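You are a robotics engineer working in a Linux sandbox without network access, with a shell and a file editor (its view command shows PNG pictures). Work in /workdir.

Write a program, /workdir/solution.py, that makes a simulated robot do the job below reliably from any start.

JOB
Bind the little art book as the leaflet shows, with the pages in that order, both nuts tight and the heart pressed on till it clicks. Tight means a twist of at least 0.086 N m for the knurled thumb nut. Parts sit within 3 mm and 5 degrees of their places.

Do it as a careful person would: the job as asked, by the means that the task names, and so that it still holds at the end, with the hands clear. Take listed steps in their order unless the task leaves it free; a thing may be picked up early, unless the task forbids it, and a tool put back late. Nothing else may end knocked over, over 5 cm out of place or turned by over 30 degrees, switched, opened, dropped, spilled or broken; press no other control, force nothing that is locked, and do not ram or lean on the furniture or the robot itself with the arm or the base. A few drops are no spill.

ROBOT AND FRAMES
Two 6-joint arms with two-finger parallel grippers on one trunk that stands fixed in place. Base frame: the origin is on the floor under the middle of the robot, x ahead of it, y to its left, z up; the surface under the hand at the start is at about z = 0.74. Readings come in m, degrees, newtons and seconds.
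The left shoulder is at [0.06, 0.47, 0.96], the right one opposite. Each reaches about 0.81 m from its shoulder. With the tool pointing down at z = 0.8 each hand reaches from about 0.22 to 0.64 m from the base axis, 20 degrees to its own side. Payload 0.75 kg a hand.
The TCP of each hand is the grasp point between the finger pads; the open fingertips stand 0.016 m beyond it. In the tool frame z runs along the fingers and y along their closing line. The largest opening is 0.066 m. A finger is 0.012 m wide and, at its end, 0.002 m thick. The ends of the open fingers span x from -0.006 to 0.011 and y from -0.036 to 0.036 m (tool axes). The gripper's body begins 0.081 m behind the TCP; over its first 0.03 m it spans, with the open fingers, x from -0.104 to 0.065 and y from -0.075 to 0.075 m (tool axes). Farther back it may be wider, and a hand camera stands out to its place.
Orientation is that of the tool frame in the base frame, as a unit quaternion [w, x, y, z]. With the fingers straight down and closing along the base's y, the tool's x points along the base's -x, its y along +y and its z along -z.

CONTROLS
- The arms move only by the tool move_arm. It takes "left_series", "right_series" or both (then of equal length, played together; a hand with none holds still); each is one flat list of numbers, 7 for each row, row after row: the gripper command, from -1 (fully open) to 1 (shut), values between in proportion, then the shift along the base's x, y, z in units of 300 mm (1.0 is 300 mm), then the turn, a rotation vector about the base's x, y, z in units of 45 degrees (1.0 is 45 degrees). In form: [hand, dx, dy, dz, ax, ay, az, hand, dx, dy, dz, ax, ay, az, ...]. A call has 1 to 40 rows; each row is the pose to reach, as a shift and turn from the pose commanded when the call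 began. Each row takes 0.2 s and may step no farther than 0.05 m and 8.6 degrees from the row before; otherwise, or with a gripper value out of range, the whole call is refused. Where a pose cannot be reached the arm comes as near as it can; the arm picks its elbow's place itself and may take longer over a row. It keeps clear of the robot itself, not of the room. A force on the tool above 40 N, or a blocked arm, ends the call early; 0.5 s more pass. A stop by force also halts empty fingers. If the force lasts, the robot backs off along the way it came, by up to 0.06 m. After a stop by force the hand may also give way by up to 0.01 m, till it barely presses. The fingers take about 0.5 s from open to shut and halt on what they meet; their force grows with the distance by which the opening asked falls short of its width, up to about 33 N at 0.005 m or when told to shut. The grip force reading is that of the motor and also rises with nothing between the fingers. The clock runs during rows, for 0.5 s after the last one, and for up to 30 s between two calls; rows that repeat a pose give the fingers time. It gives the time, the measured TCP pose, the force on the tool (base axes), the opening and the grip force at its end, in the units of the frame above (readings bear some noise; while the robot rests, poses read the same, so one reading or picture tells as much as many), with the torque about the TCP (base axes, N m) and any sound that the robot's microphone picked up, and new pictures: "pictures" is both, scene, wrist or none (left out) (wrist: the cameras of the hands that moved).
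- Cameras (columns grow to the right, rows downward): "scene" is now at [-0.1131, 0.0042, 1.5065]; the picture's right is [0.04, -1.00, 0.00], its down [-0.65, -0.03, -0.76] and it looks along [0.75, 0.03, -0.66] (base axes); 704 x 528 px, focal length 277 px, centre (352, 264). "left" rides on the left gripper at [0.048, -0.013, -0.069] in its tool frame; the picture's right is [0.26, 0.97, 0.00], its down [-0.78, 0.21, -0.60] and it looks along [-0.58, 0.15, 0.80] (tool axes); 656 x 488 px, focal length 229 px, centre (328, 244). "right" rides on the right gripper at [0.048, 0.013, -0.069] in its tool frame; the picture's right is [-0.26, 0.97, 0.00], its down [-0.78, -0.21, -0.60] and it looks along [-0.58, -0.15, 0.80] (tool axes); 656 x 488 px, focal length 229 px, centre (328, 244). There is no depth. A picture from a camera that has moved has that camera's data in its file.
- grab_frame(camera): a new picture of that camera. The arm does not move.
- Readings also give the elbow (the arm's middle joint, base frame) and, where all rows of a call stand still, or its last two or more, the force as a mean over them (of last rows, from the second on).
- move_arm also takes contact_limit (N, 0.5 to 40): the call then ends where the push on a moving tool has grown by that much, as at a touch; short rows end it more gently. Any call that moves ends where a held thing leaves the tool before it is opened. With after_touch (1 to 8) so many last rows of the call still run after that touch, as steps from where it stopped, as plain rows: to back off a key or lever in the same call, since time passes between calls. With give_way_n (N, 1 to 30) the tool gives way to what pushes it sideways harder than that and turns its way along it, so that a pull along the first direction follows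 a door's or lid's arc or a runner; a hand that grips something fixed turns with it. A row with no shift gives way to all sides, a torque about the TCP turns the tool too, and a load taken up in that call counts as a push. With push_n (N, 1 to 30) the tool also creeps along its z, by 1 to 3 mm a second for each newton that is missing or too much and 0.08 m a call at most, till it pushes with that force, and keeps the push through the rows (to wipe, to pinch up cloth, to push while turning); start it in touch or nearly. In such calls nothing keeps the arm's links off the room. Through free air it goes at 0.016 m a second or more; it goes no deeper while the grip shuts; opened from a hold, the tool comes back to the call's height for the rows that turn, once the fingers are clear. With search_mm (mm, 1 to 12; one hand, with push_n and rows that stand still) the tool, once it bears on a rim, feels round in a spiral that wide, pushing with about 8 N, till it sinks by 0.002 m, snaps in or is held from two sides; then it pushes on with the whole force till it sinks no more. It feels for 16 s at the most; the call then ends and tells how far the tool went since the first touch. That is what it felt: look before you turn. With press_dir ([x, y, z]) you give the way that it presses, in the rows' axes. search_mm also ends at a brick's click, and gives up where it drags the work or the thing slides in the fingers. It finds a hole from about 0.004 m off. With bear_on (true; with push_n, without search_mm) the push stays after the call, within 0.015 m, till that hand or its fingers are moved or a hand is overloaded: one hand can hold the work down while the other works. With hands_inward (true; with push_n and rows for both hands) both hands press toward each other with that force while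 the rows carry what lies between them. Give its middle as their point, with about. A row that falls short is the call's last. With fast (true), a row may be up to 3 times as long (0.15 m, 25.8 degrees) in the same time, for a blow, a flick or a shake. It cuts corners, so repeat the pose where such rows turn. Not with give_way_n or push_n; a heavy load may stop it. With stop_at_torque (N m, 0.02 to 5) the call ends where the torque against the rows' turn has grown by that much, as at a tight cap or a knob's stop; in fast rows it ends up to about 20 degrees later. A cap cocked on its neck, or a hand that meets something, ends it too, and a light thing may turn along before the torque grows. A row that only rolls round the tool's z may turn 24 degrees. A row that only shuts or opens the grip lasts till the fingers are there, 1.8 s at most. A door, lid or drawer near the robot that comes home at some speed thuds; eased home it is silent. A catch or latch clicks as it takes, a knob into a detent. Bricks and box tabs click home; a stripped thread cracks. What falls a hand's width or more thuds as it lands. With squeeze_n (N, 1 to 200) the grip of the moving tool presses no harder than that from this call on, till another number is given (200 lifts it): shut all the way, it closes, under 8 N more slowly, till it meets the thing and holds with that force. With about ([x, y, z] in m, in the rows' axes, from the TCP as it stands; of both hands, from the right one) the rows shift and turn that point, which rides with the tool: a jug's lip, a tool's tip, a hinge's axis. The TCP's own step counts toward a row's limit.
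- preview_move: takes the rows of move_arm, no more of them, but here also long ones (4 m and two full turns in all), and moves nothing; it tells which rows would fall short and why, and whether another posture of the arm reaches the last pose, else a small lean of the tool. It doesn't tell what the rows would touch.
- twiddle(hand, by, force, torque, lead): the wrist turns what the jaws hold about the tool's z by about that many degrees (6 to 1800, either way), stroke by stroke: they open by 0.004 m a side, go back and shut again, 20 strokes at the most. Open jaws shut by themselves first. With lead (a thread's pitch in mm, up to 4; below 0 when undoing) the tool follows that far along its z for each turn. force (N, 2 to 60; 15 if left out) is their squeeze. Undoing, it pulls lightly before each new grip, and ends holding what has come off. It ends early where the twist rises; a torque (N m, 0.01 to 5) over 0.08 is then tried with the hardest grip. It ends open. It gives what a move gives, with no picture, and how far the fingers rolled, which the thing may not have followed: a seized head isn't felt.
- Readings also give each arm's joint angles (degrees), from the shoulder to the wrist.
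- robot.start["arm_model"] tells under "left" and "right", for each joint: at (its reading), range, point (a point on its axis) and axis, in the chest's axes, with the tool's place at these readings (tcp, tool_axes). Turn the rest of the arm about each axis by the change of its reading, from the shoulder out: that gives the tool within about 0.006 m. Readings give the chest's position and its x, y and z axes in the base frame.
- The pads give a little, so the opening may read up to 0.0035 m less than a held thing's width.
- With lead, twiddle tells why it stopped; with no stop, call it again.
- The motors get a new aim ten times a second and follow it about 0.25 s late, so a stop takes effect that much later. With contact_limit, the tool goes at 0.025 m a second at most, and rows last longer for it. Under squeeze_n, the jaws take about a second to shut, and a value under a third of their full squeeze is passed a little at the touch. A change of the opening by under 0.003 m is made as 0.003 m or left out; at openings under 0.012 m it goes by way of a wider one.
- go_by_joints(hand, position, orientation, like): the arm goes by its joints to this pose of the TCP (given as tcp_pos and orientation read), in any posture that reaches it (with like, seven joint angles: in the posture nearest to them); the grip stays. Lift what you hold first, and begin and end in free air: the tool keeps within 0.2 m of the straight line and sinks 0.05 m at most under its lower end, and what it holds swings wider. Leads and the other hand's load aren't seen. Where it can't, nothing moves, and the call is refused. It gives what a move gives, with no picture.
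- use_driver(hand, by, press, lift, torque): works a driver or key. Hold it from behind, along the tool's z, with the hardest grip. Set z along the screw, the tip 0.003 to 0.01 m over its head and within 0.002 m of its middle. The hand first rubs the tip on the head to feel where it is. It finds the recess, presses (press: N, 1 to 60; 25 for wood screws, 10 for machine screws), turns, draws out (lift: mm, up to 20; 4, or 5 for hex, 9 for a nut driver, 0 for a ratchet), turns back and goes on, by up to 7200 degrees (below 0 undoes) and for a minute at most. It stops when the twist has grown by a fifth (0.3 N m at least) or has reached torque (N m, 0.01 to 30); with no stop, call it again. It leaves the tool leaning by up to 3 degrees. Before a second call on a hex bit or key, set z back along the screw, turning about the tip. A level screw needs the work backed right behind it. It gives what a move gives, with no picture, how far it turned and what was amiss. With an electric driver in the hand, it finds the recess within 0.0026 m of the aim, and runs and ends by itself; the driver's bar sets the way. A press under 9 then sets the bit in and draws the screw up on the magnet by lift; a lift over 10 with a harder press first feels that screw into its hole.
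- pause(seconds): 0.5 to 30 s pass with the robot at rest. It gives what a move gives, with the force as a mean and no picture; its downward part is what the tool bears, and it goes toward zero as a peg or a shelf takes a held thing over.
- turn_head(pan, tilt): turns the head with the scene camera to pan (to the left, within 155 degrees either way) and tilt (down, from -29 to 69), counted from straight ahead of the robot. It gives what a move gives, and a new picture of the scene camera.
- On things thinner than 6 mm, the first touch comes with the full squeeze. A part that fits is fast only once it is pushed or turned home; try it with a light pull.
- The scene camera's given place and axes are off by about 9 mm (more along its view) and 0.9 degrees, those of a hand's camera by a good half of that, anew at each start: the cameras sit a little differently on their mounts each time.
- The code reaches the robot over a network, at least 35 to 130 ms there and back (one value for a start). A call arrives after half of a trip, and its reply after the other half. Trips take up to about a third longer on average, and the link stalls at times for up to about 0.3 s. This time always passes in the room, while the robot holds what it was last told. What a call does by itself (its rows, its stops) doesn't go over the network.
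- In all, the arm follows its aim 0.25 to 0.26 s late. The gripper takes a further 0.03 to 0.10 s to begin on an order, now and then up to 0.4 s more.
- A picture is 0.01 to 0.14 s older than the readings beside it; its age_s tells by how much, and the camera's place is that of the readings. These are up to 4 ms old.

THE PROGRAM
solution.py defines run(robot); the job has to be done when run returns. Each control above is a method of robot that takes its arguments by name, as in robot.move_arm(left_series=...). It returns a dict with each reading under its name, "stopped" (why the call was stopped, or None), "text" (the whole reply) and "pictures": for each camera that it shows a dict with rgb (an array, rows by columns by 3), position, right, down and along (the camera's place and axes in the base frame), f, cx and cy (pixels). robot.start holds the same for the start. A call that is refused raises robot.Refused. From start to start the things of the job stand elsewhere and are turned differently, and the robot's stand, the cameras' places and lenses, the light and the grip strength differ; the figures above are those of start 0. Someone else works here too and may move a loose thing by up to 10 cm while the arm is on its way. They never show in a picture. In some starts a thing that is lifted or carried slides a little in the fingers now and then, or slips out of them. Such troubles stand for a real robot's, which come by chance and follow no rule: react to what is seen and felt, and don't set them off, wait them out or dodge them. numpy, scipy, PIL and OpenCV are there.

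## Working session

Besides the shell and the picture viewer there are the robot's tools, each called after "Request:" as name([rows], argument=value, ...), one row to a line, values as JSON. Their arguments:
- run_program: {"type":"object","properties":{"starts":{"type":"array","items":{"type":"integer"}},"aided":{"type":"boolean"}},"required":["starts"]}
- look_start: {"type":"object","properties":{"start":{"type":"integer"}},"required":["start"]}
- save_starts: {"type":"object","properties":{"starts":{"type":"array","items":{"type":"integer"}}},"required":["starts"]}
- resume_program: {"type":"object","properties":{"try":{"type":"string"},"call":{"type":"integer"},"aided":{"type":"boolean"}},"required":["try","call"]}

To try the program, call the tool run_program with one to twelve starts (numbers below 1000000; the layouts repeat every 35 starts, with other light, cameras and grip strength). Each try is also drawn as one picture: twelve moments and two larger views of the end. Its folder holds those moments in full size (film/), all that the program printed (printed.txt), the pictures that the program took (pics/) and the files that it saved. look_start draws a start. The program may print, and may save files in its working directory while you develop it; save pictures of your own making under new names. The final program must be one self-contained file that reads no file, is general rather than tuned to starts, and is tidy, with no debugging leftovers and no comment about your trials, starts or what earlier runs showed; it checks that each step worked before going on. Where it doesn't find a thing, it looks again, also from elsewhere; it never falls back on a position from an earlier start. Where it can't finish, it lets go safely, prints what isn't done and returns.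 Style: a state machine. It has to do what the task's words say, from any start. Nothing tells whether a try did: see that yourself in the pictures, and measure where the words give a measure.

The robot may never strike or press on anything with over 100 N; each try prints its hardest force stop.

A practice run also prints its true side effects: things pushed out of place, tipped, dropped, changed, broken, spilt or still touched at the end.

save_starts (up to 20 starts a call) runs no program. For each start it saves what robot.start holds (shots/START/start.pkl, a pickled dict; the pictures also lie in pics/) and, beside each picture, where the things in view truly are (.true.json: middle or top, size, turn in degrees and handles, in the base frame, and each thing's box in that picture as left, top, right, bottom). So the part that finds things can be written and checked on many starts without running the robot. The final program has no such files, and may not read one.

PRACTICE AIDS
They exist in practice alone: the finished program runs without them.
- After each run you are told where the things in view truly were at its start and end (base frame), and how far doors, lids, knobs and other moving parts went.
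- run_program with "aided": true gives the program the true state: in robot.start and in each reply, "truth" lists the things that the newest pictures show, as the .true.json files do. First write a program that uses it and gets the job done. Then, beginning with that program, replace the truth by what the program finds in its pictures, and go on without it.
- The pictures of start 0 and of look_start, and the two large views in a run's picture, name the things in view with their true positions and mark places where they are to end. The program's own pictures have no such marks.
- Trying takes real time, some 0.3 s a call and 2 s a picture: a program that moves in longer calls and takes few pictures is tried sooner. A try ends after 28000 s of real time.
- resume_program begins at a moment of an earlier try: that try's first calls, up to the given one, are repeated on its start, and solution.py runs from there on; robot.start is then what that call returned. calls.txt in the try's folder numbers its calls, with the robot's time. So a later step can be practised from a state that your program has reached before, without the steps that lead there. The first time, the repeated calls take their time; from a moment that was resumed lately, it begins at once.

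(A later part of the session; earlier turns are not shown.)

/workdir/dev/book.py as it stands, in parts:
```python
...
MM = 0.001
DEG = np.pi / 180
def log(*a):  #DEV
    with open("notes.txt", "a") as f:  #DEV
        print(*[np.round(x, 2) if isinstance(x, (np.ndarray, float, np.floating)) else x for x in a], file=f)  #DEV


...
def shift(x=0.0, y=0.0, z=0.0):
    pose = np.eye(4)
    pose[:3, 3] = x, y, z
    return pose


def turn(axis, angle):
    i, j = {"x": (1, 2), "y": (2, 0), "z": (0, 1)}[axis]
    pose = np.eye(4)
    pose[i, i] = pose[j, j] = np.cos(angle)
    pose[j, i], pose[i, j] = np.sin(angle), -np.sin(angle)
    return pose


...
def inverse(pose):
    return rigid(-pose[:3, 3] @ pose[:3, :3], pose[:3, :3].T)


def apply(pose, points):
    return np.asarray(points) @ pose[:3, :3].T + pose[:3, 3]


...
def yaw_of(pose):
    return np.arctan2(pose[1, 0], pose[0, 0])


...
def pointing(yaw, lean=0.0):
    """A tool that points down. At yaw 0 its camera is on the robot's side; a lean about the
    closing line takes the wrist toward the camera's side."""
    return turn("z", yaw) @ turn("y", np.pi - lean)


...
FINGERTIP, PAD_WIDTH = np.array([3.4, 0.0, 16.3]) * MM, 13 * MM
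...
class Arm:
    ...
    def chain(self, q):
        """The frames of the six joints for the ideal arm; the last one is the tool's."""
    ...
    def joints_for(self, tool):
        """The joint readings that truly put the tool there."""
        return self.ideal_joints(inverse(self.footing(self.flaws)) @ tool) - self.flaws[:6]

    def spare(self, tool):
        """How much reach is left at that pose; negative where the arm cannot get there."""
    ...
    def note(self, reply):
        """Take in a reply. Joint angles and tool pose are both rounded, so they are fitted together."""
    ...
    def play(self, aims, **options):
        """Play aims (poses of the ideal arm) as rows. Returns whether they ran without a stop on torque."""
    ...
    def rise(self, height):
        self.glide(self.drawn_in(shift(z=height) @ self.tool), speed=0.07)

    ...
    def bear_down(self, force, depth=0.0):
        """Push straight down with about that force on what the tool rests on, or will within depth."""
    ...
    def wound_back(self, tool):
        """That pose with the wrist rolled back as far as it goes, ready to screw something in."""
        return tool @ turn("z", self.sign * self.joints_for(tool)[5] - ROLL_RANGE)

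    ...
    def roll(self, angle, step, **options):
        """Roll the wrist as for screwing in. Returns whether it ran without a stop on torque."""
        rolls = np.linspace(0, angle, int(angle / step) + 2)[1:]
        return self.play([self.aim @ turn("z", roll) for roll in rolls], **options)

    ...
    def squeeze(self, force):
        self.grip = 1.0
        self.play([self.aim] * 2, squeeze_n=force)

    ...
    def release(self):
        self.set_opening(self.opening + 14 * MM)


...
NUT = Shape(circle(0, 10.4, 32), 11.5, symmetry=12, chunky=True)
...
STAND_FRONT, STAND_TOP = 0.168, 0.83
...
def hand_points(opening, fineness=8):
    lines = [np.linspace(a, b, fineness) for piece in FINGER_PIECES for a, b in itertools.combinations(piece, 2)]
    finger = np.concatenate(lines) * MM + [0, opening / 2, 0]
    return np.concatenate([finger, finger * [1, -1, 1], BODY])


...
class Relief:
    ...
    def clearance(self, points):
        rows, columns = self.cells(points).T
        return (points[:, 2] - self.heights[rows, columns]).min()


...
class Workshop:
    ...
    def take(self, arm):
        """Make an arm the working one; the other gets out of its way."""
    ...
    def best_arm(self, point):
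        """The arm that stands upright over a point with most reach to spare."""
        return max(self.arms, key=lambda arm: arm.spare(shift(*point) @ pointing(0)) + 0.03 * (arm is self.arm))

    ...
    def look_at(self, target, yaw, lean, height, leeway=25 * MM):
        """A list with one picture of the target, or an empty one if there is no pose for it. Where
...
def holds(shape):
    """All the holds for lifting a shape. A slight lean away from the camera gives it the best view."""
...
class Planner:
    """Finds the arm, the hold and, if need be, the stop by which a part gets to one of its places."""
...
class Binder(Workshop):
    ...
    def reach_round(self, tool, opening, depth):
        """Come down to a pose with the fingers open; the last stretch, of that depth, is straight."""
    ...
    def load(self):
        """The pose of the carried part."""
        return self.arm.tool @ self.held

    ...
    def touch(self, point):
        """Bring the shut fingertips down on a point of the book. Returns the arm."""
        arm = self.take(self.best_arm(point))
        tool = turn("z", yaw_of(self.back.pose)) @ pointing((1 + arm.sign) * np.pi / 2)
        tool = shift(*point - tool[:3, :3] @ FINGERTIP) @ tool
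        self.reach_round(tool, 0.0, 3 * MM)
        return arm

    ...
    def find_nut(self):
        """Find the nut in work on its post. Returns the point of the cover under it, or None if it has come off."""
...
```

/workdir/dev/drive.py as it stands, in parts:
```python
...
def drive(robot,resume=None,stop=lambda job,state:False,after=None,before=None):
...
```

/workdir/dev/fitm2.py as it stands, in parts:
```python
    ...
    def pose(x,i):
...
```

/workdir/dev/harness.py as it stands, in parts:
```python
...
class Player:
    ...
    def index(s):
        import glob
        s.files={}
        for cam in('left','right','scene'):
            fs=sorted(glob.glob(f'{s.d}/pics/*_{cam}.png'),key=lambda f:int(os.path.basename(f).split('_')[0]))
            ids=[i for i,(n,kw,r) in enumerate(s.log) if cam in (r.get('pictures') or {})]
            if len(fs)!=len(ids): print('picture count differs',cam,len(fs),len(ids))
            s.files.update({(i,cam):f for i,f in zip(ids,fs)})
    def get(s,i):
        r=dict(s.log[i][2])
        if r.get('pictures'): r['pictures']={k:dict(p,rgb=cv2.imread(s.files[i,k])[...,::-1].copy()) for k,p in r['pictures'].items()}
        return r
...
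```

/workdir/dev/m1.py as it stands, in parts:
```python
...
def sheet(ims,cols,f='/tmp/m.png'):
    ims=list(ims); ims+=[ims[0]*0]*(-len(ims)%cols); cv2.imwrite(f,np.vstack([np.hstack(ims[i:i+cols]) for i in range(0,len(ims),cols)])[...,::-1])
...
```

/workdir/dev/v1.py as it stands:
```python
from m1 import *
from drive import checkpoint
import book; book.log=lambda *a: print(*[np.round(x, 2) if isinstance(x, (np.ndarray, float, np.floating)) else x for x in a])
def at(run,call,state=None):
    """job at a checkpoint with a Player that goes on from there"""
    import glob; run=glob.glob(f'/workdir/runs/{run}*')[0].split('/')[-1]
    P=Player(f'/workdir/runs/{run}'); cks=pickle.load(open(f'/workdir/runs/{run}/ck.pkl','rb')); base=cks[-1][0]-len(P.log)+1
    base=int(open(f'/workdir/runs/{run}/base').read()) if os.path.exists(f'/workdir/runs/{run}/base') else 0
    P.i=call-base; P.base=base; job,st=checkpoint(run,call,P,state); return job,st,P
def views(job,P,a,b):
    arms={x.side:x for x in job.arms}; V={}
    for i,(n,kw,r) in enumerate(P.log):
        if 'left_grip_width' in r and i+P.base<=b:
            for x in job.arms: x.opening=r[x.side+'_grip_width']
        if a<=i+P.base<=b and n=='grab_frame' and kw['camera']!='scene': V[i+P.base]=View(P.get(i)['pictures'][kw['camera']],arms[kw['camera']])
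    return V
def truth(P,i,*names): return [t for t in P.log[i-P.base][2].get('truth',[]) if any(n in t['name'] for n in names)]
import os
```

View /tmp/m.png

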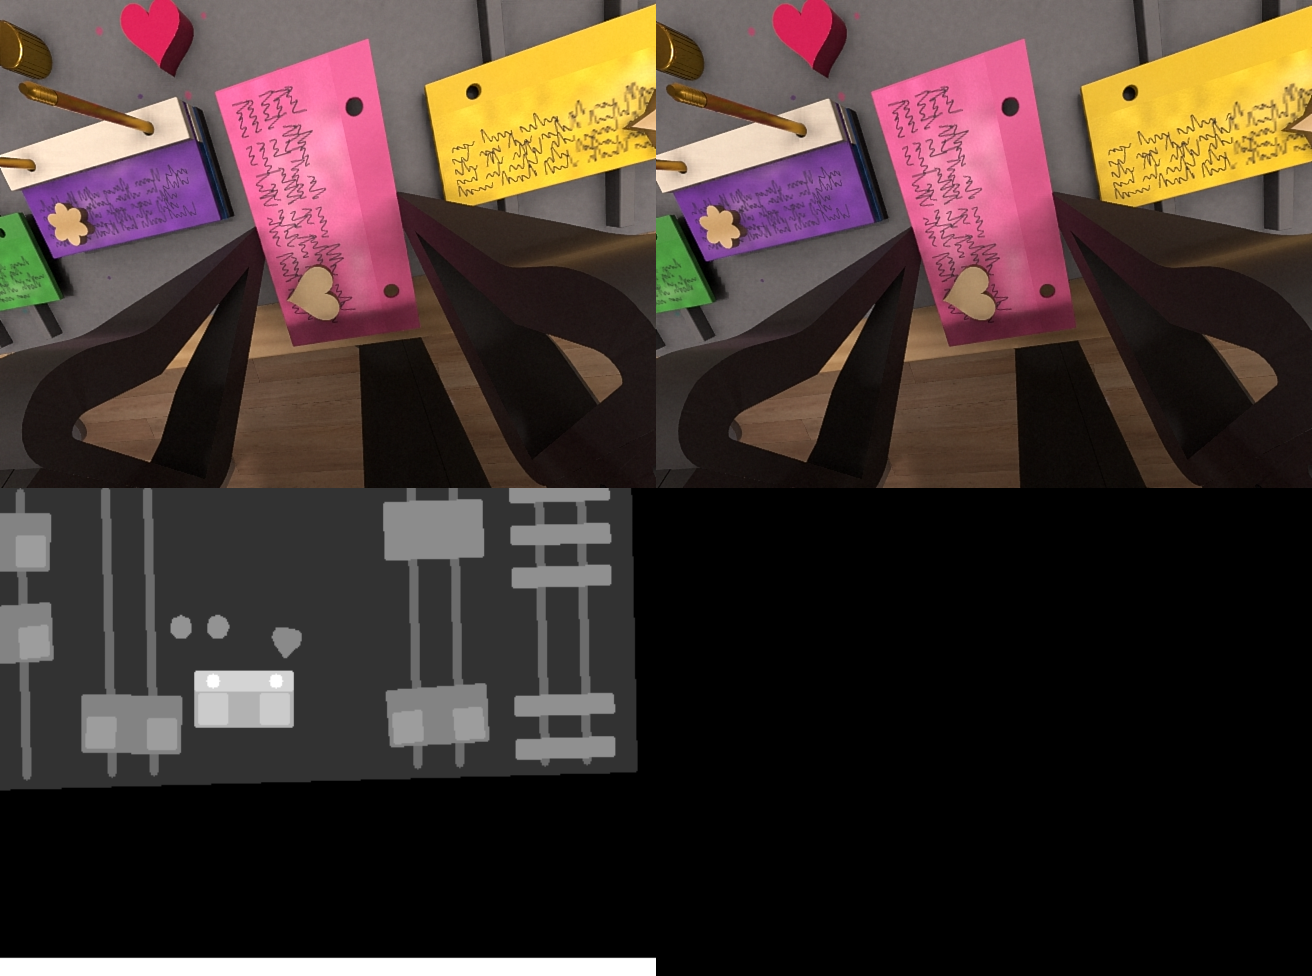

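```bash
cd /workdir/dev; grep -v "home \|homed" ../runs/040_start15/notes.txt | sed -n 8,40p; cat > /tmp/a.py <<'E'
from v1 import *
job,st,P=at('040_start15',1818,'FINISH')
print(job.mat[:3,3]*1000,yaw_of(job.mat)/DEG,np.array(job.tracks)*1000)
h=job.heart; print(h.pose, apply(inverse(job.mat),h.middle)*1000)
job0,st,P0=at('040_start15',[n for n,s,b in pickle.load(open('/workdir/runs/040_start15/ck.pkl','rb'))][1])
for J in job0,job:
    h=J.heart
    pl=Planner(J,h); print(len(pl.starts), h.pose[:3,3]*1000)
    rel=pl.relief
    rows=[]
    for arm,hold in pl.grips:
        tool=h.pose@hold.tool
        x,_,z=apply(arm.chain(arm.joints_for(tool))[-1], hand_points(hold.opening)).T
        viol=np.minimum(STAND_FRONT+0.015-x,STAND_TOP+0.015-z).max()
        rows.append((arm.side,round(arm.spare(tool)*1000),round(arm.spare(shift(z=.045)@tool)*1000),round(rel.clearance(apply(tool,hand_points(hold.opening)))*1000,1),round(viol*1000,1),round(np.arctan2(-hold.tool[0,1],hold.tool[1,1])/DEG),round(-np.arcsin(hold.tool[2,0])/DEG),round(hold.depth*1000,1)))
    rows=[r for r in rows if r[1]>0]
    rows.sort(key=lambda r:max(-r[3]-1,r[4]))
    for r in rows[:12]: print(r)
V=views(job,P,1729,1748); print(list(V))
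sheet([v.rgb for v in V.values()][:4],2)
E
PYTHONPATH=$PYTHONPATH:. python3 /tmp/a.py
```

```text
calibrated 36 14567 0.46
   examine back cover 6 306 0.75 [3.64 1.66] [518.28 184.03 752.26] [  0.79  -1.25 175.05]
   examine front cover 6 282 0.68 [2.25 2.04 2.06 2.06] [494.13 -29.97 756.45] [  1.81   0.35 -92.78]
   examine nut 6 165 0.87 [3.22] [477.16 319.85 757.29] [-0.32  5.78 -0.02]
   examine nut 6 107 0.61 [2.41] [297.59 167.47 757.73] [-0.15 -1.03 17.19]
   examine heart 6 90 0.48 [1.87] [206.55  52.18 754.15] [  -0.84   19.07 -173.15]
lost []
@ 78 LOCATE 131
   examine back cover 2 119 0.87 [3.23 1.94] [518.67 184.16 750.98] [ -0.14  -0.53 175.06]
  located [ 0.39  0.14 -1.28] [ 0.86 -0.8  -0.01]
@ 84 PLAN 137
site [279.49 105.79 751.64]
PLAN nut left aside [297.7  167.49 757.74] [289.12 192.4  757.14] 0.0
@ 84 LOOK 152
   examine nut 2 52 0.81 [2.69] [297.53 166.9  757.3 ] [-0.75 -1.15 17.2 ]
  seen [-0.17 -0.59 -0.44] [-0.37 -1.32 -0.  ]
@ 89 PICK 156
  sunk -1.06 [0.53 0.07 1.06]
  gripped 19.8 33.3
   STOPPED stopped in row 4 (left hand): the held thing left the tool; the commanded pose is now the measured one []
SETBACK PICK Setback('a move was cut short: stopped in row 4 (left hand): the held thing left the tool; the commanded pose is now the measured one') 
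@ 101 RECOVER 161
@ 104 SEARCH 162
   examine nut 3 64 0.67 [2.08] [297.85 166.84 757.18] [-0.3  -1.13  0.  ]
  searched 0.12 5 []
@ 119 LOCATE 171
   examine back cover 2 124 0.92 [3.47 1.94] [518.51 184.24 750.91] [ -0.28  -0.52 175.1 ]
  located [-0.16  0.07 -0.08] [ 0.14 -0.02  0.04]
@ 124 PLAN 175
PLAN nut left aside [297.96 166.81 757.18] [309.09 191.33 757.14] 0.0
@ 124 LOOK 176
   examine nut 2 46 0.72 [3.05] [297.73 166.99 757.04] [ 0.24 -1.32  0.  ]
  seen [-0.23  0.18 -0.15] [ 0.24 -1.32  0.  ]
[384.06 151.27 745.64] -93.05985070866657 [-319.33 -174.09  175.07  320.  ]
[[-0.89  0.28 -0.36  0.2 ]
 [-0.31 -0.95  0.03  0.05]
 [-0.34  0.14  0.93  0.75]
 [ 0.    0.    0.    1.  ]] [ 106.93 -174.48    7.12]
67 [206.55  52.18 754.15]
('left', 95, 98, np.float64(5.6), np.float64(-22.9), 0, 65, 4.5)
('left', 103, 105, np.float64(5.4), np.float64(-21.4), 0, 60, 4.5)
('left', 139, 136, np.float64(5.3), np.float64(-7.2), 0, 35, 4.5)
('left', 119, 118, np.float64(5.3), np.float64(-19.1), 0, 50, 4.5)
('left', 111, 112, np.float64(5.3), np.float64(-20.1), 0, 55, 4.5)
('left', 116, 116, np.float64(5.3), np.float64(-18.5), 180, -50, 4.5)
('left', 136, 134, np.float64(5.3), np.float64(-7.7), 180, -35, 4.5)
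('right', 31, 29, np.float64(5.3), np.float64(-8.0), 0, 35, 4.5)
('right', 4, 4, np.float64(5.3), np.float64(-15.4), 0, 50, 4.5)
('right', 28, 26, np.float64(5.3), np.float64(-11.9), 180, -35, 4.5)
('left', 132, 131, np.float64(5.2), np.float64(-11.6), 0, 40, 4.5)
('left', 126, 125, np.float64(5.2), np.float64(-14.5), 0, 45, 4.5)
0 [204.79  51.52 753.09]
('left', 135, 153, np.float64(-4.1), np.float64(0.3), 0, 45, 4.5)
('left', 134, 152, np.float64(-6.0), np.float64(2.3), 0, 45, 6.0)
('right', 1, -1, np.float64(6.9), np.float64(5.4), 0, 35, 4.5)
('right', 1, 0, np.float64(5.1), np.float64(5.8), 0, 35, 6.0)
('left', 121, 140, np.float64(3.7), np.float64(6.1), 0, 40, 4.5)
('right', 2, 1, np.float64(2.8), np.float64(6.4), 0, 35, 8.0)
('left', 110, 130, np.float64(-4.6), np.float64(7.2), 180, -35, 4.5)
('right', 7, 6, np.float64(3.1), np.float64(7.4), 180, -30, 4.5)
('left', 133, 151, np.float64(-8.5), np.float64(4.8), 0, 45, 8.0)
('left', 109, 130, np.float64(6.9), np.float64(7.6), 0, 35, 4.5)
('right', 8, 6, np.float64(1.4), np.float64(7.6), 180, -30, 6.0)
('right', 8, 7, np.float64(-0.8), np.float64(7.9), 180, -30, 8.0)
[1735, 1738, 1741, 1745, 1748]
```

View /tmp/m.png

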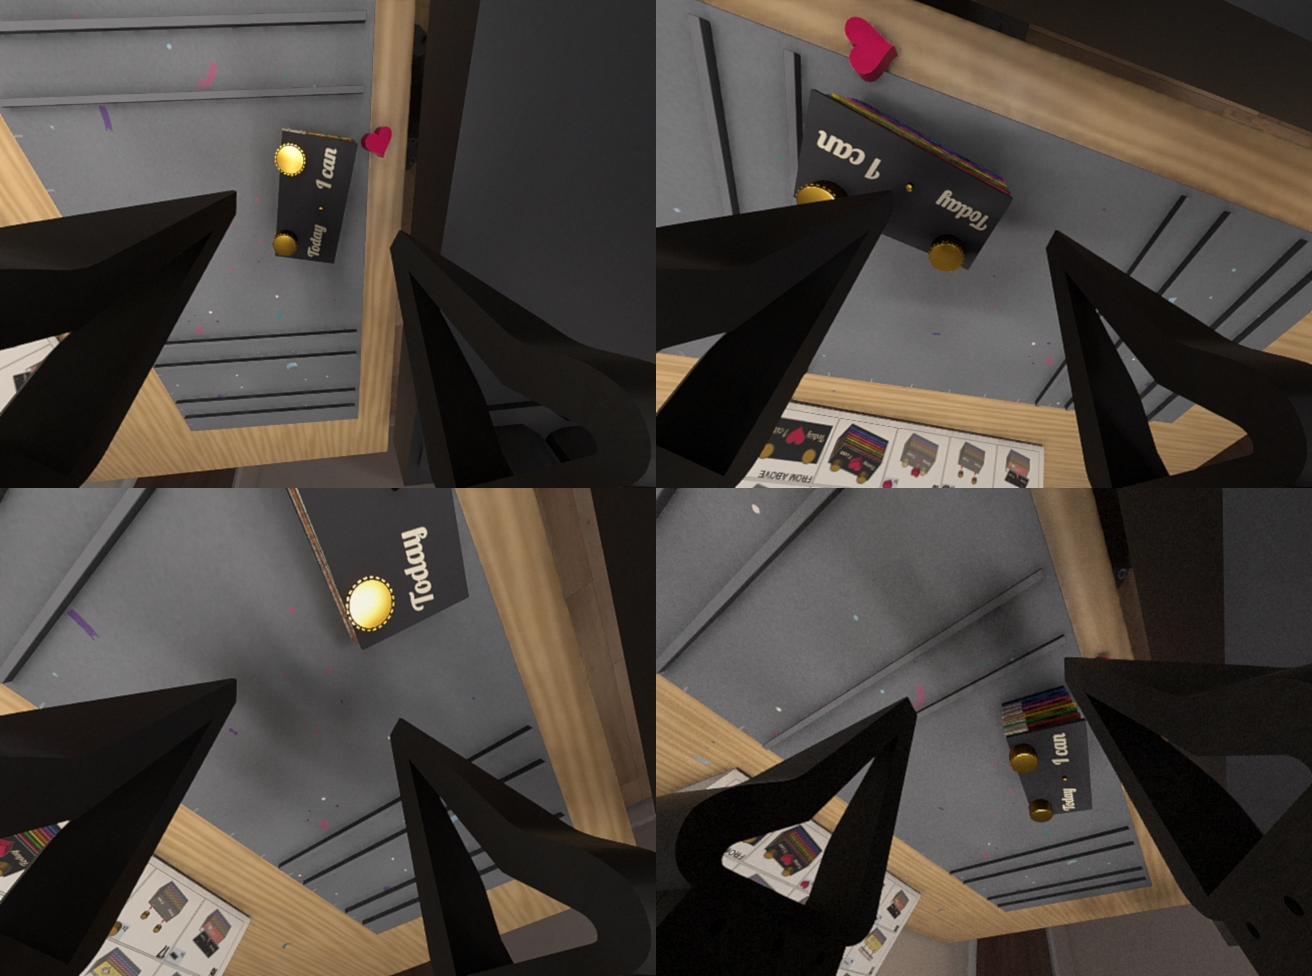

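```bash
cd /workdir; cat dev/u4.py; for s in 9 10; do python3 dev/u4.py 040_start$s; done; grep -n "^@.*TIGHTEN" runs/040_start9/notes.txt | tr '\n' ' '; tail -30 runs/040_start9/printed.txt; ls runs/040_start9
```

```text
import re,glob,sys,ast,numpy as np
for f in sorted(glob.glob(f'/workdir/runs/{sys.argv[1]}*/notes.txt')):
    print(f.split('/')[-2]); line=''; last=None
    for l in open(f):
        if l.startswith('  truth'):
            tag=l.split()[1]; T=ast.literal_eval(re.sub(r'np\.\w+\(([^)]*)\)',r'\1',l[l.index('['):])); fr=[t for t in T if t[0]=='front']; n=[t for t in T if t[0]=='knurl' and t[3]<16]
            v=f"{(n[0][1]-fr[0][1])%360:.0f}" if n and fr else '?'
            if tag=='gripped': line='  ['+v+']'
            elif line: line+=f' {tag[0]}[{v}]'+(f'c{fr[0][1]:.0f}' if fr and tag=='released' else '')
            if tag=='released' and line: print(line); line=''
        elif l.startswith('  firm'):
            w=l.replace('[',' ').replace(']',' ').split()
            if int(w[1])>2470: line+=f" {w[1]}:{w[2][1:]}"+('' if float(w[6])>19 else f'({w[6]})')
        elif l.startswith('SETBACK TIGHTEN'): print(line,'POP' if 'left the tool' in l else l[16:60]); line=''
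        elif l.startswith('  started'): print('  -- nut')
040_start9
  -- nut
  [1] 2475:.16 2490:.09 2505:.21 2520:.32 t[?] r[?]c-96
  [61] 2535:.2 2550:.25 2565:.2(18.7) 2580:.18(17.0) t[61] r[65]c-96
  -- nut
  [?] t[279] r[282]c-113
  [?] POP
  [?] 2485:.14(18.7) 2500:.17(17.0) POP
  [?] 2515:.31 2530:.18 2545:.21 2560:.26(18.7) t[?] r[?]c-120
040_start10
  -- nut
  [100] 2479:.16 2494:.31 2509:.33 2524:.35 t[?] r[?]c-89
  [190] 2539:.21 2554:.19 2569:.1(18.7) 2584:.19(17.2) t[189] r[189]c-89
  [189] 2599:.18 2614:.19 2629:.07(18.3) 2644:.18(16.6) t[189] r[189]c-89
  [189] 2659:.27 2674:.18 2689:.14(18.7) 2704:.15(17.2) t[189] r[193]c-90
  -- nut
  [?] POP
  [?] POP
  [?] POP
  [?] 2471:.36 2486:.31 2501:.24(18.7) 2516:.17(16.8) POP
  [5] 2531:.37 2546:.22 2561:.25 2576:.15(17.8) t[?] r[?]c-104
634:@ 809 TIGHTEN 819 644:@ 828 TIGHTEN 875 654:@ 847 TIGHTEN 921 664:@ 866 TIGHTEN 978 674:@ 886 TIGHTEN 1018 685:@ 909 TIGHTEN 1057 696:@ 930 TIGHTEN 1100 722:@ 978 TIGHTEN 1238 807:@ 1094 TIGHTEN 1410 817:@ 1114 TIGHTEN 1452 827:@ 1134 TIGHTEN 1486 837:@ 1154 TIGHTEN 1518 853:@ 1179 TIGHTEN 1553 864:@ 1199 TIGHTEN 1587 876:@ 1219 TIGHTEN 1640 896:@ 1254 TIGHTEN 1784 920:@ 1306 TIGHTEN 1874 944:@ 1357 TIGHTEN 1954 The book is bound.
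base
calls.txt
ck.pkl
film
film.png
notes.txt
pics
printed.txt
rec.pkl
solution.py
```

```bash
cd /workdir/dev; cat > /tmp/a.py <<'E'
from v1 import *
P=Player('/workdir/runs/040_start9')
for i,(n,kw,r) in enumerate(P.log):
    if 925<=i<=1010 and n=='grab_frame' or i==len(P.log)-1:
        print(i,kw,[t['name'][:7] for t in r.get('truth',[])])
print([t for t in P.log[937][2]['truth'] if 'nut' in t['name']])
for i in range(930,980):
    n,kw,r=P.log[i]
    T=[t for t in r.get('truth',[]) if 'nut' in t['name']]
    print(i,n,[(t['yaw'],t['centre']) for t in T])
E
PYTHONPATH=$PYTHONPATH:. python3 /tmp/a.py | cut -c1-260 | head -50
```

```text
929 {'camera': 'left'} ['back co', 'painted', 'spacer ', 'painted', 'spacer ', 'painted', 'spacer ', 'painted', 'spacer ', 'painted', 'spacer ', 'painted', 'spacer ', 'painted', 'spacer ', 'front c']
934 {'camera': 'left'} ['front c', 'knurled', 'binding']
936 {'camera': 'left'} ['back co', 'spacer ', 'spacer ', 'painted', 'spacer ', 'spacer ', 'painted', 'spacer ', 'painted', 'spacer ', 'painted', 'spacer ', 'front c', 'knurled', 'resin h', 'binding']
947 {'camera': 'left'} ['back co', 'spacer ', 'spacer ', 'painted', 'spacer ', 'spacer ', 'painted', 'spacer ', 'painted', 'spacer ', 'painted', 'spacer ', 'front c', 'knurled', 'binding']
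974 {'camera': 'left'} ['back co', 'painted', 'spacer ', 'painted', 'spacer ', 'painted', 'spacer ', 'painted', 'spacer ', 'painted', 'spacer ', 'painted', 'spacer ', 'painted', 'spacer ', 'front c']
977 {'camera': 'left'} ['back co', 'painted', 'spacer ', 'painted', 'spacer ', 'painted', 'spacer ', 'painted', 'spacer ', 'painted', 'spacer ', 'painted', 'spacer ', 'painted', 'spacer ', 'front c']
982 {'camera': 'left'} ['front c', 'knurled', 'binding']
984 {'camera': 'left'} ['back co', 'spacer ', 'spacer ', 'painted', 'spacer ', 'spacer ', 'painted', 'spacer ', 'painted', 'spacer ', 'painted', 'spacer ', 'front c', 'knurled', 'resin h', 'binding']
996 {'camera': 'left'} ['back co', 'spacer ', 'spacer ', 'painted', 'spacer ', 'spacer ', 'painted', 'spacer ', 'painted', 'spacer ', 'painted', 'spacer ', 'front c', 'knurled', 'binding']
1005 {'camera': 'left'} ['back co', 'front c', 'knurled', 'knurled', 'binding']
1008 {'camera': 'left'} ['back co', 'front c', 'knurled', 'binding']
1467 {'left_series': [-1.0, -0.0057585, 0.017491, 0.0231655, -0.0103024, -0.0251225, -0.0180689, -1.0, -0.0099071, 0.0473017, 0.0340397, -0.0108948, -0.046922, -0.048373, -1.0, -0.0166997, 0.0958854, 0.0518944, -0.0106882, -0.0820406, -0.097856, -1.0, -0.02594
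[{'name': 'knurled thumb nut', 'centre': [0.333, 0.096, 0.806], 'size': [0.021, 0.021, 0.012], 'yaw': -94.0, 'tilt': 0, 'foot_top_z': [0.8, 0.812]}]
930 move_arm []
931 move_arm []
932 move_arm []
933 move_arm []
934 grab_frame [(-94.0, [0.333, 0.096, 0.806])]
935 move_arm [(-94.0, [0.333, 0.096, 0.806])]
936 grab_frame [(-94.0, [0.333, 0.096, 0.806])]
937 move_arm [(-94.0, [0.333, 0.096, 0.806])]
938 move_arm [(-94.0, [0.333, 0.096, 0.806])]
939 move_arm [(-94.0, [0.333, 0.096, 0.806])]
940 move_arm [(-94.0, [0.333, 0.096, 0.806])]
941 move_arm [(-94.0, [0.333, 0.096, 0.806])]
942 move_arm [(-94.0, [0.333, 0.096, 0.806])]
943 move_arm [(-94.0, [0.333, 0.096, 0.806])]
944 move_arm [(-94.0, [0.333, 0.096, 0.806])]
945 move_arm [(-93.0, [0.332, 0.096, 0.806])]
946 move_arm [(-93.0, [0.332, 0.096, 0.806])]
947 grab_frame [(-93.0, [0.332, 0.096, 0.806])]
948 move_arm [(-93.0, [0.332, 0.096, 0.806])]
949 move_arm [(-137.0, [0.331, 0.096, 0.806])]
950 move_arm [(-137.0, [0.331, 0.097, 0.806])]
951 move_arm [(178.0, [0.331, 0.097, 0.806])]
952 move_arm [(178.0, [0.331, 0.097, 0.806])]
953 move_arm [(134.0, [0.33, 0.097, 0.806])]
954 move_arm [(134.0, [0.33, 0.098, 0.806])]
955 move_arm [(90.0, [0.33, 0.098, 0.806])]
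956 move_arm [(90.0, [0.33, 0.098, 0.806])]
957 move_arm [(76.0, [0.33, 0.098, 0.806])]
958 move_arm [(76.0, [0.33, 0.098, 0.806])]
959 move_arm [(62.0, [0.33, 0.098, 0.806])]
960 move_arm [(62.0, [0.33, 0.098, 0.806])]
961 move_arm [(48.0, [0.33, 0.098, 0.806])]
962 move_arm [(48.0, [0.33, 0.098, 0.806])]
963 move_arm [(34.0, [0.33, 0.098, 0.806])]
964 move_arm [(34.0, [0.33, 0.098, 0.806])]
965 move_arm [(20.0, [0.33, 0.098, 0.806])]
966 move_arm [(20.0, [0.33, 0.098, 0.806])]
```

```bash
cd /workdir; cat > solution.py <<'E'
import sys; sys.path.insert(0,'/workdir/dev')
from drive import *
def T(job,tag):
    t=job.arm.reply.get('truth',[]); fr=[x for x in t if 'front' in x['name']]; bk=[x for x in t if 'back' in x['name']]
    log(tag,'tw',job.arm.twist,'op',job.arm.opening*1000,'nuts',[round((x['yaw']-fr[0]['yaw'])%360) for x in t if 'nut' in x['name'] and abs(x['centre'][2]-.806)<.01] if fr else None,'cover',[x['yaw'] for x in fr+bk],job.arm.tool[:3,3]*1000,job.arm.force, 'J6',job.arm.joints[5]/DEG)
def watch(job):
    job.robot.turn_head(pan=150,tilt=0); job.robot.grab_frame(camera=[a.side for a in job.arms if a is not job.arm][0])
    for yaw,lean,h in ((0,-10,.11),(0,10,.11),(90,0,.11),(-90,0,.11),(40,0,.1),(-40,0,.1)):
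        job.look_at(job.front.middle,yaw*DEG,lean*DEG,h)
        t=job.robot.grab_frame(camera=job.arm.side)['truth']
        log('watch',[x['name'][:5] for x in t])
        if len(t)<16 and any('nut' in x['name'] for x in t) and any('front' in x['name'] for x in t): return
def grip(job,foot,off=0):
    arm=job.arm; hold=holds(NUT)[0]
    tool=shift(*foot)@shift(z=FINGERTIP[2]+1.5*MM)@pointing(0)
    job.reach_round(arm.wound_back(tool)@turn('z',off*DEG),hold.opening,4*MM); T(job,'round')
    arm.squeeze(200); T(job,'squeezed'); arm.bear_down(22,1.5*MM); T(job,'borne')
def free(job):
    arm=job.arm
    arm.release(); T(job,'opened'); arm.bear_down(0); T(job,'unloaded'); arm.rise(30*MM); T(job,'risen')
def exp(job):
    arm=job.take(job.best_arm(job.part.middle)); log('turned',job.turned[job.part]/DEG)
    foot=job.find_nut(); watch(job); grip(job,foot)
    tw=[0]
    while arm.roll_left>15*DEG and sum(tw[-2:])<.48:
        arm.bear_down(22); arm.roll(15*DEG,5*DEG); tw.append(arm.twist); T(job,'firm')
    free(job)
    for k in range(2): arm.note(job.robot.pause(seconds=10)); T(job,'pause')
    foot=job.find_nut(); watch(job); grip(job,foot,100)
    for k in range(14): arm.play([arm.aim@turn('z',-2*DEG)]); T(job,'back')
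    for k in range(26): arm.play([arm.aim@turn('z',2*DEG)]); T(job,'on')
    free(job)
    job.touch(apply(job.front.pose,[0,-.015,0])); T(job,'touch')
    for f in (12,24,30): arm.bear_down(f); T(job,'press')
    arm.bear_down(0); arm.rise(30*MM); T(job,'up')
    for k in range(2): arm.note(job.robot.pause(seconds=10)); T(job,'pause')
def run(robot): drive(robot,resume=('040_start9',930,'TIGHTEN'),stop=lambda j,s:True,after=exp)
E
ls runs | tail -12; cat runs/040_start9/calls.txt | sed -n 928,934p | cut -c1-100
```

```text
039_start19
039_start7
040_start0
040_start10
040_start11
040_start15
040_start16
040_start17
040_start19
040_start3
040_start7
040_start9
928 1351.7 s move_arm
929 1351.8 s grab_frame
930 1353.2 s move_arm
931 1354.5 s move_arm
932 1363.2 s move_arm
933 1370.2 s move_arm
934 1370.3 s grab_frame
```

Request:
resume_program(try="040_start9", call=930, aided=true)

```text
start 9: the program ran to its end; ended at 1596 s after 154 calls; force stops 0; side effects: none; picture: runs/041_start9/film.png
truly, at the start (base frame, m): back cover middle [0.443, 0.082, 0.777], turned -146.0 degrees; painted page middle [0.434, 0.213, 0.756], turned -90.0 degrees; spacer strip middle [0.278, -0.276, 0.755], turned -92.0 degrees; painted page middle [0.339, 0.362, 0.756], turned -94.0 degrees; spacer strip middle [0.324, -0.278, 0.755], turned -92.0 degrees; painted page middle [0.421, -0.136, 0.756], turned -90.0 degrees; spacer strip middle [0.37, -0.28, 0.755], turned -92.0 degrees; painted page middle [0.539, 0.355, 0.756], turned -94.0 degrees; spacer strip middle [0.415, -0.281, 0.755], turned -92.0 degrees; painted page middle [0.321, -0.133, 0.756], turned -90.0 degrees; spacer strip middle [0.461, -0.283, 0.755], turned -92.0 degrees;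 painted page middle [0.334, 0.217, 0.756], turned -94.0 degrees; spacer strip middle [0.507, -0.285, 0.755], turned -92.0 degrees; painted page middle [0.439, 0.358, 0.756], turned -90.0 degrees; spacer strip middle [0.553, -0.286, 0.755], turned -92.0 degrees; front cover middle [0.521, -0.14, 0.757], turned -92.0 degrees
truly, at the end (base frame, m): back cover middle [0.303, 0.067, 0.777], turned -100.0 degrees; front cover middle [0.303, 0.068, 0.801], turned -100.0 degrees; knurled thumb nut middle [0.606, 0.046, 0.746], turned 65.0 degrees; knurled thumb nut middle [0.329, 0.099, 0.806], turned -38.0 degrees; resin heart middle [0.585, 0.215, 0.751], turned 2.0 degrees; binding board middle [0.427, 0.039, 0.746], turned -92.0 degrees
```

```bash
cd /workdir; grep -v "home " runs/041_start9/notes.txt | cut -c1-170
```

```text
turned 2204.55
  book 1 91 0.76 [-0.13  0.08 -1.65] [-1.01  0.32 -0.26]
  nut 35 0.55 [-36.24   0.1    9.12] 2205
watch ['back ', 'front', 'knurl', 'knurl', 'resin', 'bindi']
    homed left 2.3 [ 0.06 -0.46  0.43] [ 0.05 -0.25 -0.01]
round tw 0.02 op 33.8 nuts [0] cover [-94.0, -94.0] [331.8   98.28 818.95] [ 0.4 -0.3  1.2] J6 157.66
squeezed tw 0.01 op 19.7 nuts [0] cover [-94.0, -94.0] [331.51  98.76 818.26] [-1.1 -0.5  5.6] J6 157.63
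borne tw -0.01 op 19.7 nuts [0] cover [-94.0, -94.0] [331.63  98.84 816.23] [ 0.7 -2.3 16.6] J6 157.58
firm tw 0.1 op 19.7 nuts [346] cover [-94.0, -94.0] [331.59  99.12 816.21] [ 0.3 -0.6 17.8] J6 143.13
firm tw 0.1 op 19.7 nuts [332] cover [-94.0, -94.0] [331.74  99.23 816.09] [ 0.8 -1.5 18. ] J6 128.85
firm tw 0.09 op 19.7 nuts [317] cover [-94.0, -94.0] [331.8   99.33 816.05] [ 0.7 -0.2 17.8] J6 114.44
firm tw 0.16 op 19.7 nuts [303] cover [-94.0, -94.0] [331.81  99.33 815.96] [ 1.4 -1.6 18.5] J6 100.34
firm tw 0.1 op 19.5 nuts [289] cover [-94.0, -94.0] [331.86  99.33 815.82] [ 1.  -1.4 18. ] J6 85.71
firm tw 0.17 op 19.5 nuts [275] cover [-94.0, -94.0] [331.56  99.32 815.72] [ 1.8 -0.9 18.7] J6 71.74
firm tw 0.11 op 19.5 nuts [262] cover [-95.0, -94.0] [331.46  99.22 815.63] [ 2.3 -2.3 19. ] J6 57.64
firm tw 0.14 op 19.5 nuts [248] cover [-95.0, -94.0] [331.47  99.11 815.62] [ 1.2 -0.4 20.6] J6 43.55
firm tw 0.15 op 19.5 nuts [233] cover [-95.0, -95.0] [331.35  99.01 815.62] [ 1.  -2.5 18.7] J6 29.44
firm tw 0.11 op 19.5 nuts [219] cover [-95.0, -95.0] [331.13  98.91 815.49] [ 1.2  0.  18.9] J6 15.25
firm tw 0.16 op 19.5 nuts [205] cover [-95.0, -95.0] [331.13  98.9  815.78] [ 0.9 -1.6 17.1] J6 1.05
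firm tw 0.18 op 19.5 nuts [191] cover [-95.0, -95.0] [330.81  98.82 815.67] [ 3.  -2.9 17.6] J6 -13.05
firm tw 0.15 op 19.5 nuts [177] cover [-95.0, -95.0] [330.6   98.81 815.66] [ 2.1 -2.7 19.3] J6 -27.07
firm tw 0.12 op 19.7 nuts [163] cover [-95.0, -95.0] [330.36  98.83 815.16] [ 0.7 -1.8 18.6] J6 -41.31
firm tw 0.16 op 19.7 nuts [149] cover [-95.0, -95.0] [329.79  98.94 815.36] [ 0.8 -1.3 19.2] J6 -55.29
firm tw 0.17 op 19.7 nuts [135] cover [-95.0, -95.0] [329.6   99.14 815.36] [ 1.7 -2.2 19.8] J6 -69.04
firm tw 0.2 op 19.7 nuts [121] cover [-95.0, -95.0] [329.3   99.35 815.26] [-0.1 -0.3 19.2] J6 -82.84
firm tw 0.16 op 19.5 nuts [108] cover [-96.0, -95.0] [329.48  99.56 815.15] [ 1.1 -1.6 20.5] J6 -96.87
firm tw 0.23 op 19.5 nuts [94] cover [-96.0, -96.0] [329.37  99.86 815.14] [ 0.4 -2.8 19.4] J6 -110.6
firm tw 0.16 op 19.5 nuts [81] cover [-96.0, -96.0] [329.27 100.36 814.86] [ 0.  -0.2 21.2] J6 -124.38
firm tw 0.14 op 19.5 nuts [66] cover [-96.0, -96.0] [329.43 100.65 814.73] [ 0.7 -1.8 21.2] J6 -138.77
firm tw 0.31 op 20.2 nuts [61] cover [-97.0, -97.0] [330.5  100.22 814.73] [ 2.1 -3.  18.5] J6 -152.38
opened tw 0.02 op 32.8 nuts [61] cover [-97.0, -97.0] [331.85 102.41 814.57] [ 2.1 -0.2 20.8] J6 -152.95
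unloaded tw -0.07 op 33.8 nuts [61] cover [-97.0, -97.0] [331.84 102.83 815.37] [0.1 0.7 2.7] J6 -153.05
risen tw -0.02 op 34.0 nuts [61] cover [-97.0, -97.0] [331.97 103.45 844.73] [-0.7  0.9 -3.2] J6 -152.86
pause tw -0.08 op 34.0 nuts [61] cover [-97.0, -97.0] [332.98 101.55 848.59] [ 0.5  0.2 -1.3] J6 -152.68
pause tw -0.0 op 34.0 nuts [61] cover [-97.0, -97.0] [333.68 100.42 850.55] [ 1.2 -1.1 -1.2] J6 -152.65
  book 1 110 0.88 [-3.28  2.36 -2.35] [-1.46  1.18 -3.45]
  nut 36 0.56 [-35.99  -0.43   8.83] 2205
watch ['back ', 'front', 'knurl', 'knurl', 'resin', 'bindi']
    homed left 2.2 [-0.01 -0.05  1.08] [ 0.06 -0.    0.35]
round tw 0.01 op 34.0 nuts [61] cover [-97.0, -97.0] [328.85 100.96 817.81] [-0.5 -0.2  1.7] J6 57.52
squeezed tw 0.0 op 19.9 nuts [62] cover [-97.0, -97.0] [328.52 100.77 817.49] [-0.4  0.1  3.5] J6 57.31
borne tw -0.07 op 19.9 nuts [62] cover [-97.0, -97.0] [328.59 100.86 815.78] [-0.5 -0.5 17.5] J6 57.3
back tw -0.06 op 19.9 nuts [64] cover [-97.0, -97.0] [328.6  100.94 815.78] [-0.6  0.3 18.8] J6 59.32
back tw -0.15 op 19.9 nuts [66] cover [-97.0, -96.0] [328.61 100.93 815.79] [ 0.8 -0.6 18. ] J6 61.2
back tw -0.15 op 19.9 nuts [67] cover [-97.0, -96.0] [328.51 100.85 815.78] [ 1.2 -1.1 19.4] J6 62.61
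back tw -0.12 op 19.9 nuts [69] cover [-97.0, -96.0] [328.49 100.84 815.68] [-0.4 -0.8 18.2] J6 64.95
back tw -0.07 op 19.9 nuts [71] cover [-97.0, -96.0] [328.51 100.85 815.69] [ 0.8 -0.7 19.8] J6 67.07
back tw -0.1 op 19.9 nuts [73] cover [-97.0, -96.0] [328.42 100.84 815.7 ] [ 0.2 -1.5 19.9] J6 69.03
back tw -0.09 op 19.9 nuts [76] cover [-97.0, -96.0] [328.41 100.85 815.69] [ 0.6 -1.2 17.7] J6 71.27
back tw -0.11 op 19.9 nuts [77] cover [-97.0, -96.0] [328.3  100.84 815.69] [ 1.8 -0.2 18.6] J6 72.84
back tw -0.12 op 19.9 nuts [80] cover [-97.0, -96.0] [328.3  100.86 815.69] [ 0.3 -1.1 17.3] J6 75.25
back tw -0.13 op 19.9 nuts [82] cover [-97.0, -96.0] [328.21 100.85 815.69] [ 1.1 -1.2 18.1] J6 77.22
back tw -0.17 op 19.9 nuts [82] cover [-96.0, -96.0] [328.21 100.85 815.69] [ 2.2 -0.2 20. ] J6 78.56
back tw -0.11 op 19.9 nuts [85] cover [-96.0, -96.0] [328.21 100.85 815.7 ] [ 0.2 -1.2 19.5] J6 81.13
back tw -0.13 op 19.9 nuts [87] cover [-96.0, -96.0] [328.11 100.85 815.69] [ 0.7 -1.  18.3] J6 83.13
back tw -0.08 op 19.9 nuts [88] cover [-96.0, -95.0] [328.11 100.85 815.69] [ 1.6 -0.7 18.1] J6 85.03
on tw 0.06 op 19.9 nuts [87] cover [-96.0, -95.0] [328.08 100.97 815.67] [ 0.9  0.  18.6] J6 83.74
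on tw 0.1 op 19.9 nuts [86] cover [-96.0, -95.0] [327.8  101.06 815.47] [-0.1 -1.6 16.3] J6 82.03
on tw 0.14 op 19.9 nuts [84] cover [-96.0, -96.0] [327.8  101.15 815.48] [-1.1 -0.7 18.9] J6 80.32
on tw 0.06 op 19.9 nuts [82] cover [-96.0, -96.0] [327.87 101.25 815.36] [ 1.3 -1.6 20.2] J6 77.87
on tw 0.16 op 19.9 nuts [80] cover [-96.0, -96.0] [327.78 101.24 815.47] [-1.2  0.9 17.9] J6 76.05
on tw 0.14 op 19.9 nuts [78] cover [-96.0, -96.0] [327.77 101.36 815.47] [-0.1 -0.3 18.4] J6 74.11
on tw 0.18 op 19.9 nuts [76] cover [-96.0, -96.0] [327.69 101.45 815.48] [ 0.3 -0.6 17.1] J6 72.16
on tw 0.15 op 19.9 nuts [74] cover [-96.0, -96.0] [327.59 101.57 815.47] [ 0.7 -1.  16.7] J6 70.28
on tw 0.15 op 19.9 nuts [72] cover [-96.0, -96.0] [327.69 101.55 815.48] [ 0.4 -0.7 17.6] J6 68.14
on tw 0.25 op 19.9 nuts [71] cover [-96.0, -96.0] [327.69 101.57 815.48] [-0.3 -0.6 17. ] J6 66.64
on tw 0.22 op 19.9 nuts [70] cover [-97.0, -97.0] [327.7  101.66 815.48] [ 0.2 -0.1 18.4] J6 64.62
on tw 0.24 op 19.9 nuts [68] cover [-97.0, -97.0] [327.8  101.67 815.49] [ 0.2 -0.6 17.8] J6 62.43
on tw 0.21 op 19.9 nuts [66] cover [-97.0, -97.0] [327.96 101.68 815.46] [ 1.   0.4 17.8] J6 59.86
on tw 0.22 op 19.9 nuts [64] cover [-97.0, -97.0] [327.89 101.68 815.47] [-0.6 -0.3 16.9] J6 58.12
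on tw 0.23 op 19.9 nuts [62] cover [-97.0, -97.0] [328.01 101.68 815.48] [ 0.3 -1.2 17.9] J6 56.27
on tw 0.28 op 19.9 nuts [61] cover [-97.0, -97.0] [328.21 101.78 815.48] [ 0.6  0.  19.3] J6 54.45
on tw 0.27 op 19.9 nuts [61] cover [-98.0, -98.0] [328.5  101.57 815.48] [ 1.5 -0.7 19. ] J6 52.65
on tw 0.27 op 19.9 nuts [61] cover [-98.0, -98.0] [328.79 101.57 815.48] [ 1.3 -1.9 18.8] J6 50.73
on tw 0.23 op 19.9 nuts [61] cover [-98.0, -98.0] [329.23 101.67 815.34] [-0.2 -0.6 17.1] J6 48.12
on tw 0.29 op 19.7 nuts [61] cover [-98.0, -98.0] [329.44 101.55 815.25] [ 2.1 -1.8 18.2] J6 46.45
on tw 0.25 op 19.7 nuts [61] cover [-98.0, -98.0] [329.53 101.65 815.35] [ 1.  -1.4 16.1] J6 44.46
on tw 0.29 op 19.7 nuts [61] cover [-99.0, -99.0] [329.74 101.66 815.35] [ 1.6 -2.8 16.2] J6 42.54
on tw 0.36 op 19.7 nuts [61] cover [-99.0, -99.0] [329.74 101.65 815.35] [ 1.8 -1.1 15.8] J6 40.56
on tw 0.34 op 19.7 nuts [61] cover [-99.0, -99.0] [329.64 101.65 815.25] [ 1.9 -1.5 16.9] J6 38.42
on tw 0.31 op 19.7 nuts [61] cover [-100.0, -100.0] [329.63 101.66 815.25] [ 1.  -1.3 15.6] J6 36.37
on tw 0.33 op 19.7 nuts [61] cover [-100.0, -100.0] [329.74 101.56 815.25] [ 1.2 -2.2 15.7] J6 34.33
opened tw -0.02 op 33.6 nuts [61] cover [-100.0, -100.0] [332.19 105.7  815.25] [ 1.1  0.5 19. ] J6 33.52
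unloaded tw -0.07 op 33.6 nuts [61] cover [-100.0, -100.0] [332.01 105.6  815.77] [ 0.1 -0.7  1.8] J6 33.63
risen tw -0.03 op 33.8 nuts [62] cover [-100.0, -100.0] [331.63 106.68 845.05] [-1.   1.5 -2.6] J6 33.94
    homed left 2.4 [ 0.44 -0.06 -0.03] [0.2  0.01 0.11]
touch tw -0.03 op 0.0 nuts [62] cover [-100.0, -100.0] [310.6   70.22 818.13] [ 0.3 -1.1  1.7] J6 142.92
press tw -0.03 op 0.0 nuts [62] cover [-100.0, -100.0] [310.09  70.84 816.45] [ 1.5 -1.3  7.5] J6 142.92
press tw -0.05 op 0.0 nuts [62] cover [-100.0, -100.0] [310.07  70.82 815.91] [ 1.8 -0.3 21.6] J6 142.86
press tw -0.04 op 0.0 nuts [62] cover [-100.0, -100.0] [310.15  70.83 815.32] [ 0.9 -0.8 27.1] J6 142.92
up tw 0.01 op 0.0 nuts [62] cover [-100.0, -100.0] [309.8   70.38 844.73] [ 0.   0.7 -1.8] J6 143.03
pause tw -0.01 op 0.0 nuts [62] cover [-100.0, -100.0] [310.82  68.74 849.28] [ 0.  -0.7 -0.7] J6 143.04
pause tw 0.02 op 0.0 nuts [62] cover [-100.0, -100.0] [311.2   67.74 851.06] [ 0.5  0.  -1.4] J6 143.13
```

```bash
cd /workdir; python3 - <<'E'
s=open('solution.py').read()
a=s.index('def exp(job)'); 
s=s[:a]+'''def exp(job):
    arm=job.take(job.best_arm(job.part.middle)); log('turned',job.turned[job.part]/DEG)
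    foot=job.find_nut(); watch(job); grip(job,foot)
    while arm.roll_left>15*DEG:
        arm.bear_down(22); arm.roll(min(arm.roll_left,30*DEG),5*DEG); T(job,'firm')
    for k in range(6): arm.play([arm.aim@turn('z',2*DEG)]); T(job,'more')
    for rep in range(2):
        for tag,sg in ('back',-1),('on',1):
            for k in range(60+3*(sg>0)):
                if k%6==0: arm.bear_down(22 if rep==0 else 14)
                arm.play([arm.aim@turn('z',sg*5*DEG)]); T(job,tag+str(rep))
    free(job)
def run(robot): drive(robot,resume=('040_start9',930,'TIGHTEN'),stop=lambda j,s:True,after=exp)
'''
open('solution.py','w').write(s)
E
```

```text
(no output)
```

Request:
resume_program(try="040_start9", call=930, aided=true)

```text
start 9: the program ran to its end; ended at 1591 s after 236 calls; force stops 0; side effects: bind front is still touched; picture: runs/042_start9/film.png
truly, at the start (base frame, m): back cover middle [0.443, 0.082, 0.777], turned -146.0 degrees; painted page middle [0.434, 0.213, 0.756], turned -90.0 degrees; spacer strip middle [0.278, -0.276, 0.755], turned -92.0 degrees; painted page middle [0.339, 0.362, 0.756], turned -94.0 degrees; spacer strip middle [0.324, -0.278, 0.755], turned -92.0 degrees; painted page middle [0.421, -0.136, 0.756], turned -90.0 degrees; spacer strip middle [0.37, -0.28, 0.755], turned -92.0 degrees; painted page middle [0.539, 0.355, 0.756], turned -94.0 degrees; spacer strip middle [0.415, -0.281, 0.755], turned -92.0 degrees; painted page middle [0.321, -0.133, 0.756], turned -90.0 degrees; spacer strip middle [0.461, -0.283, 0.755], turned -92.0 degrees; painted page middle [0.334, 0.217, 0.756], turned -94.0 degrees; spacer strip middle [0.507, -0.285, 0.755], turned -92.0 degrees; painted page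 middle [0.439, 0.358, 0.756], turned -90.0 degrees; spacer strip middle [0.553, -0.286, 0.755], turned -92.0 degrees; front cover middle [0.521, -0.14, 0.757], turned -92.0 degrees
truly, at the end (base frame, m): back cover middle [0.339, 0.071, 0.777], turned -49.0 degrees; front cover middle [0.339, 0.072, 0.801], turned -48.0 degrees; knurled thumb nut middle [0.606, 0.046, 0.746], turned 65.0 degrees; knurled thumb nut middle [0.33, 0.112, 0.806], turned 111.0 degrees; resin heart middle [0.585, 0.215, 0.751], turned 2.0 degrees; binding board middle [0.427, 0.039, 0.746], turned -92.0 degrees
^^^^^^^^^^^^^^^^^^^^^^^^^^^^^^^^^^^^^^^^^^^^^^^^^^^^^^^^^
  File "/workdir/dev/book.py", line 287, in play
    raise Setback("a move was cut short: " + stopped)
book.Setback: a move was cut short: stopped in row 1 (left hand): the held thing left the tool; the commanded pose is now the measured one
```

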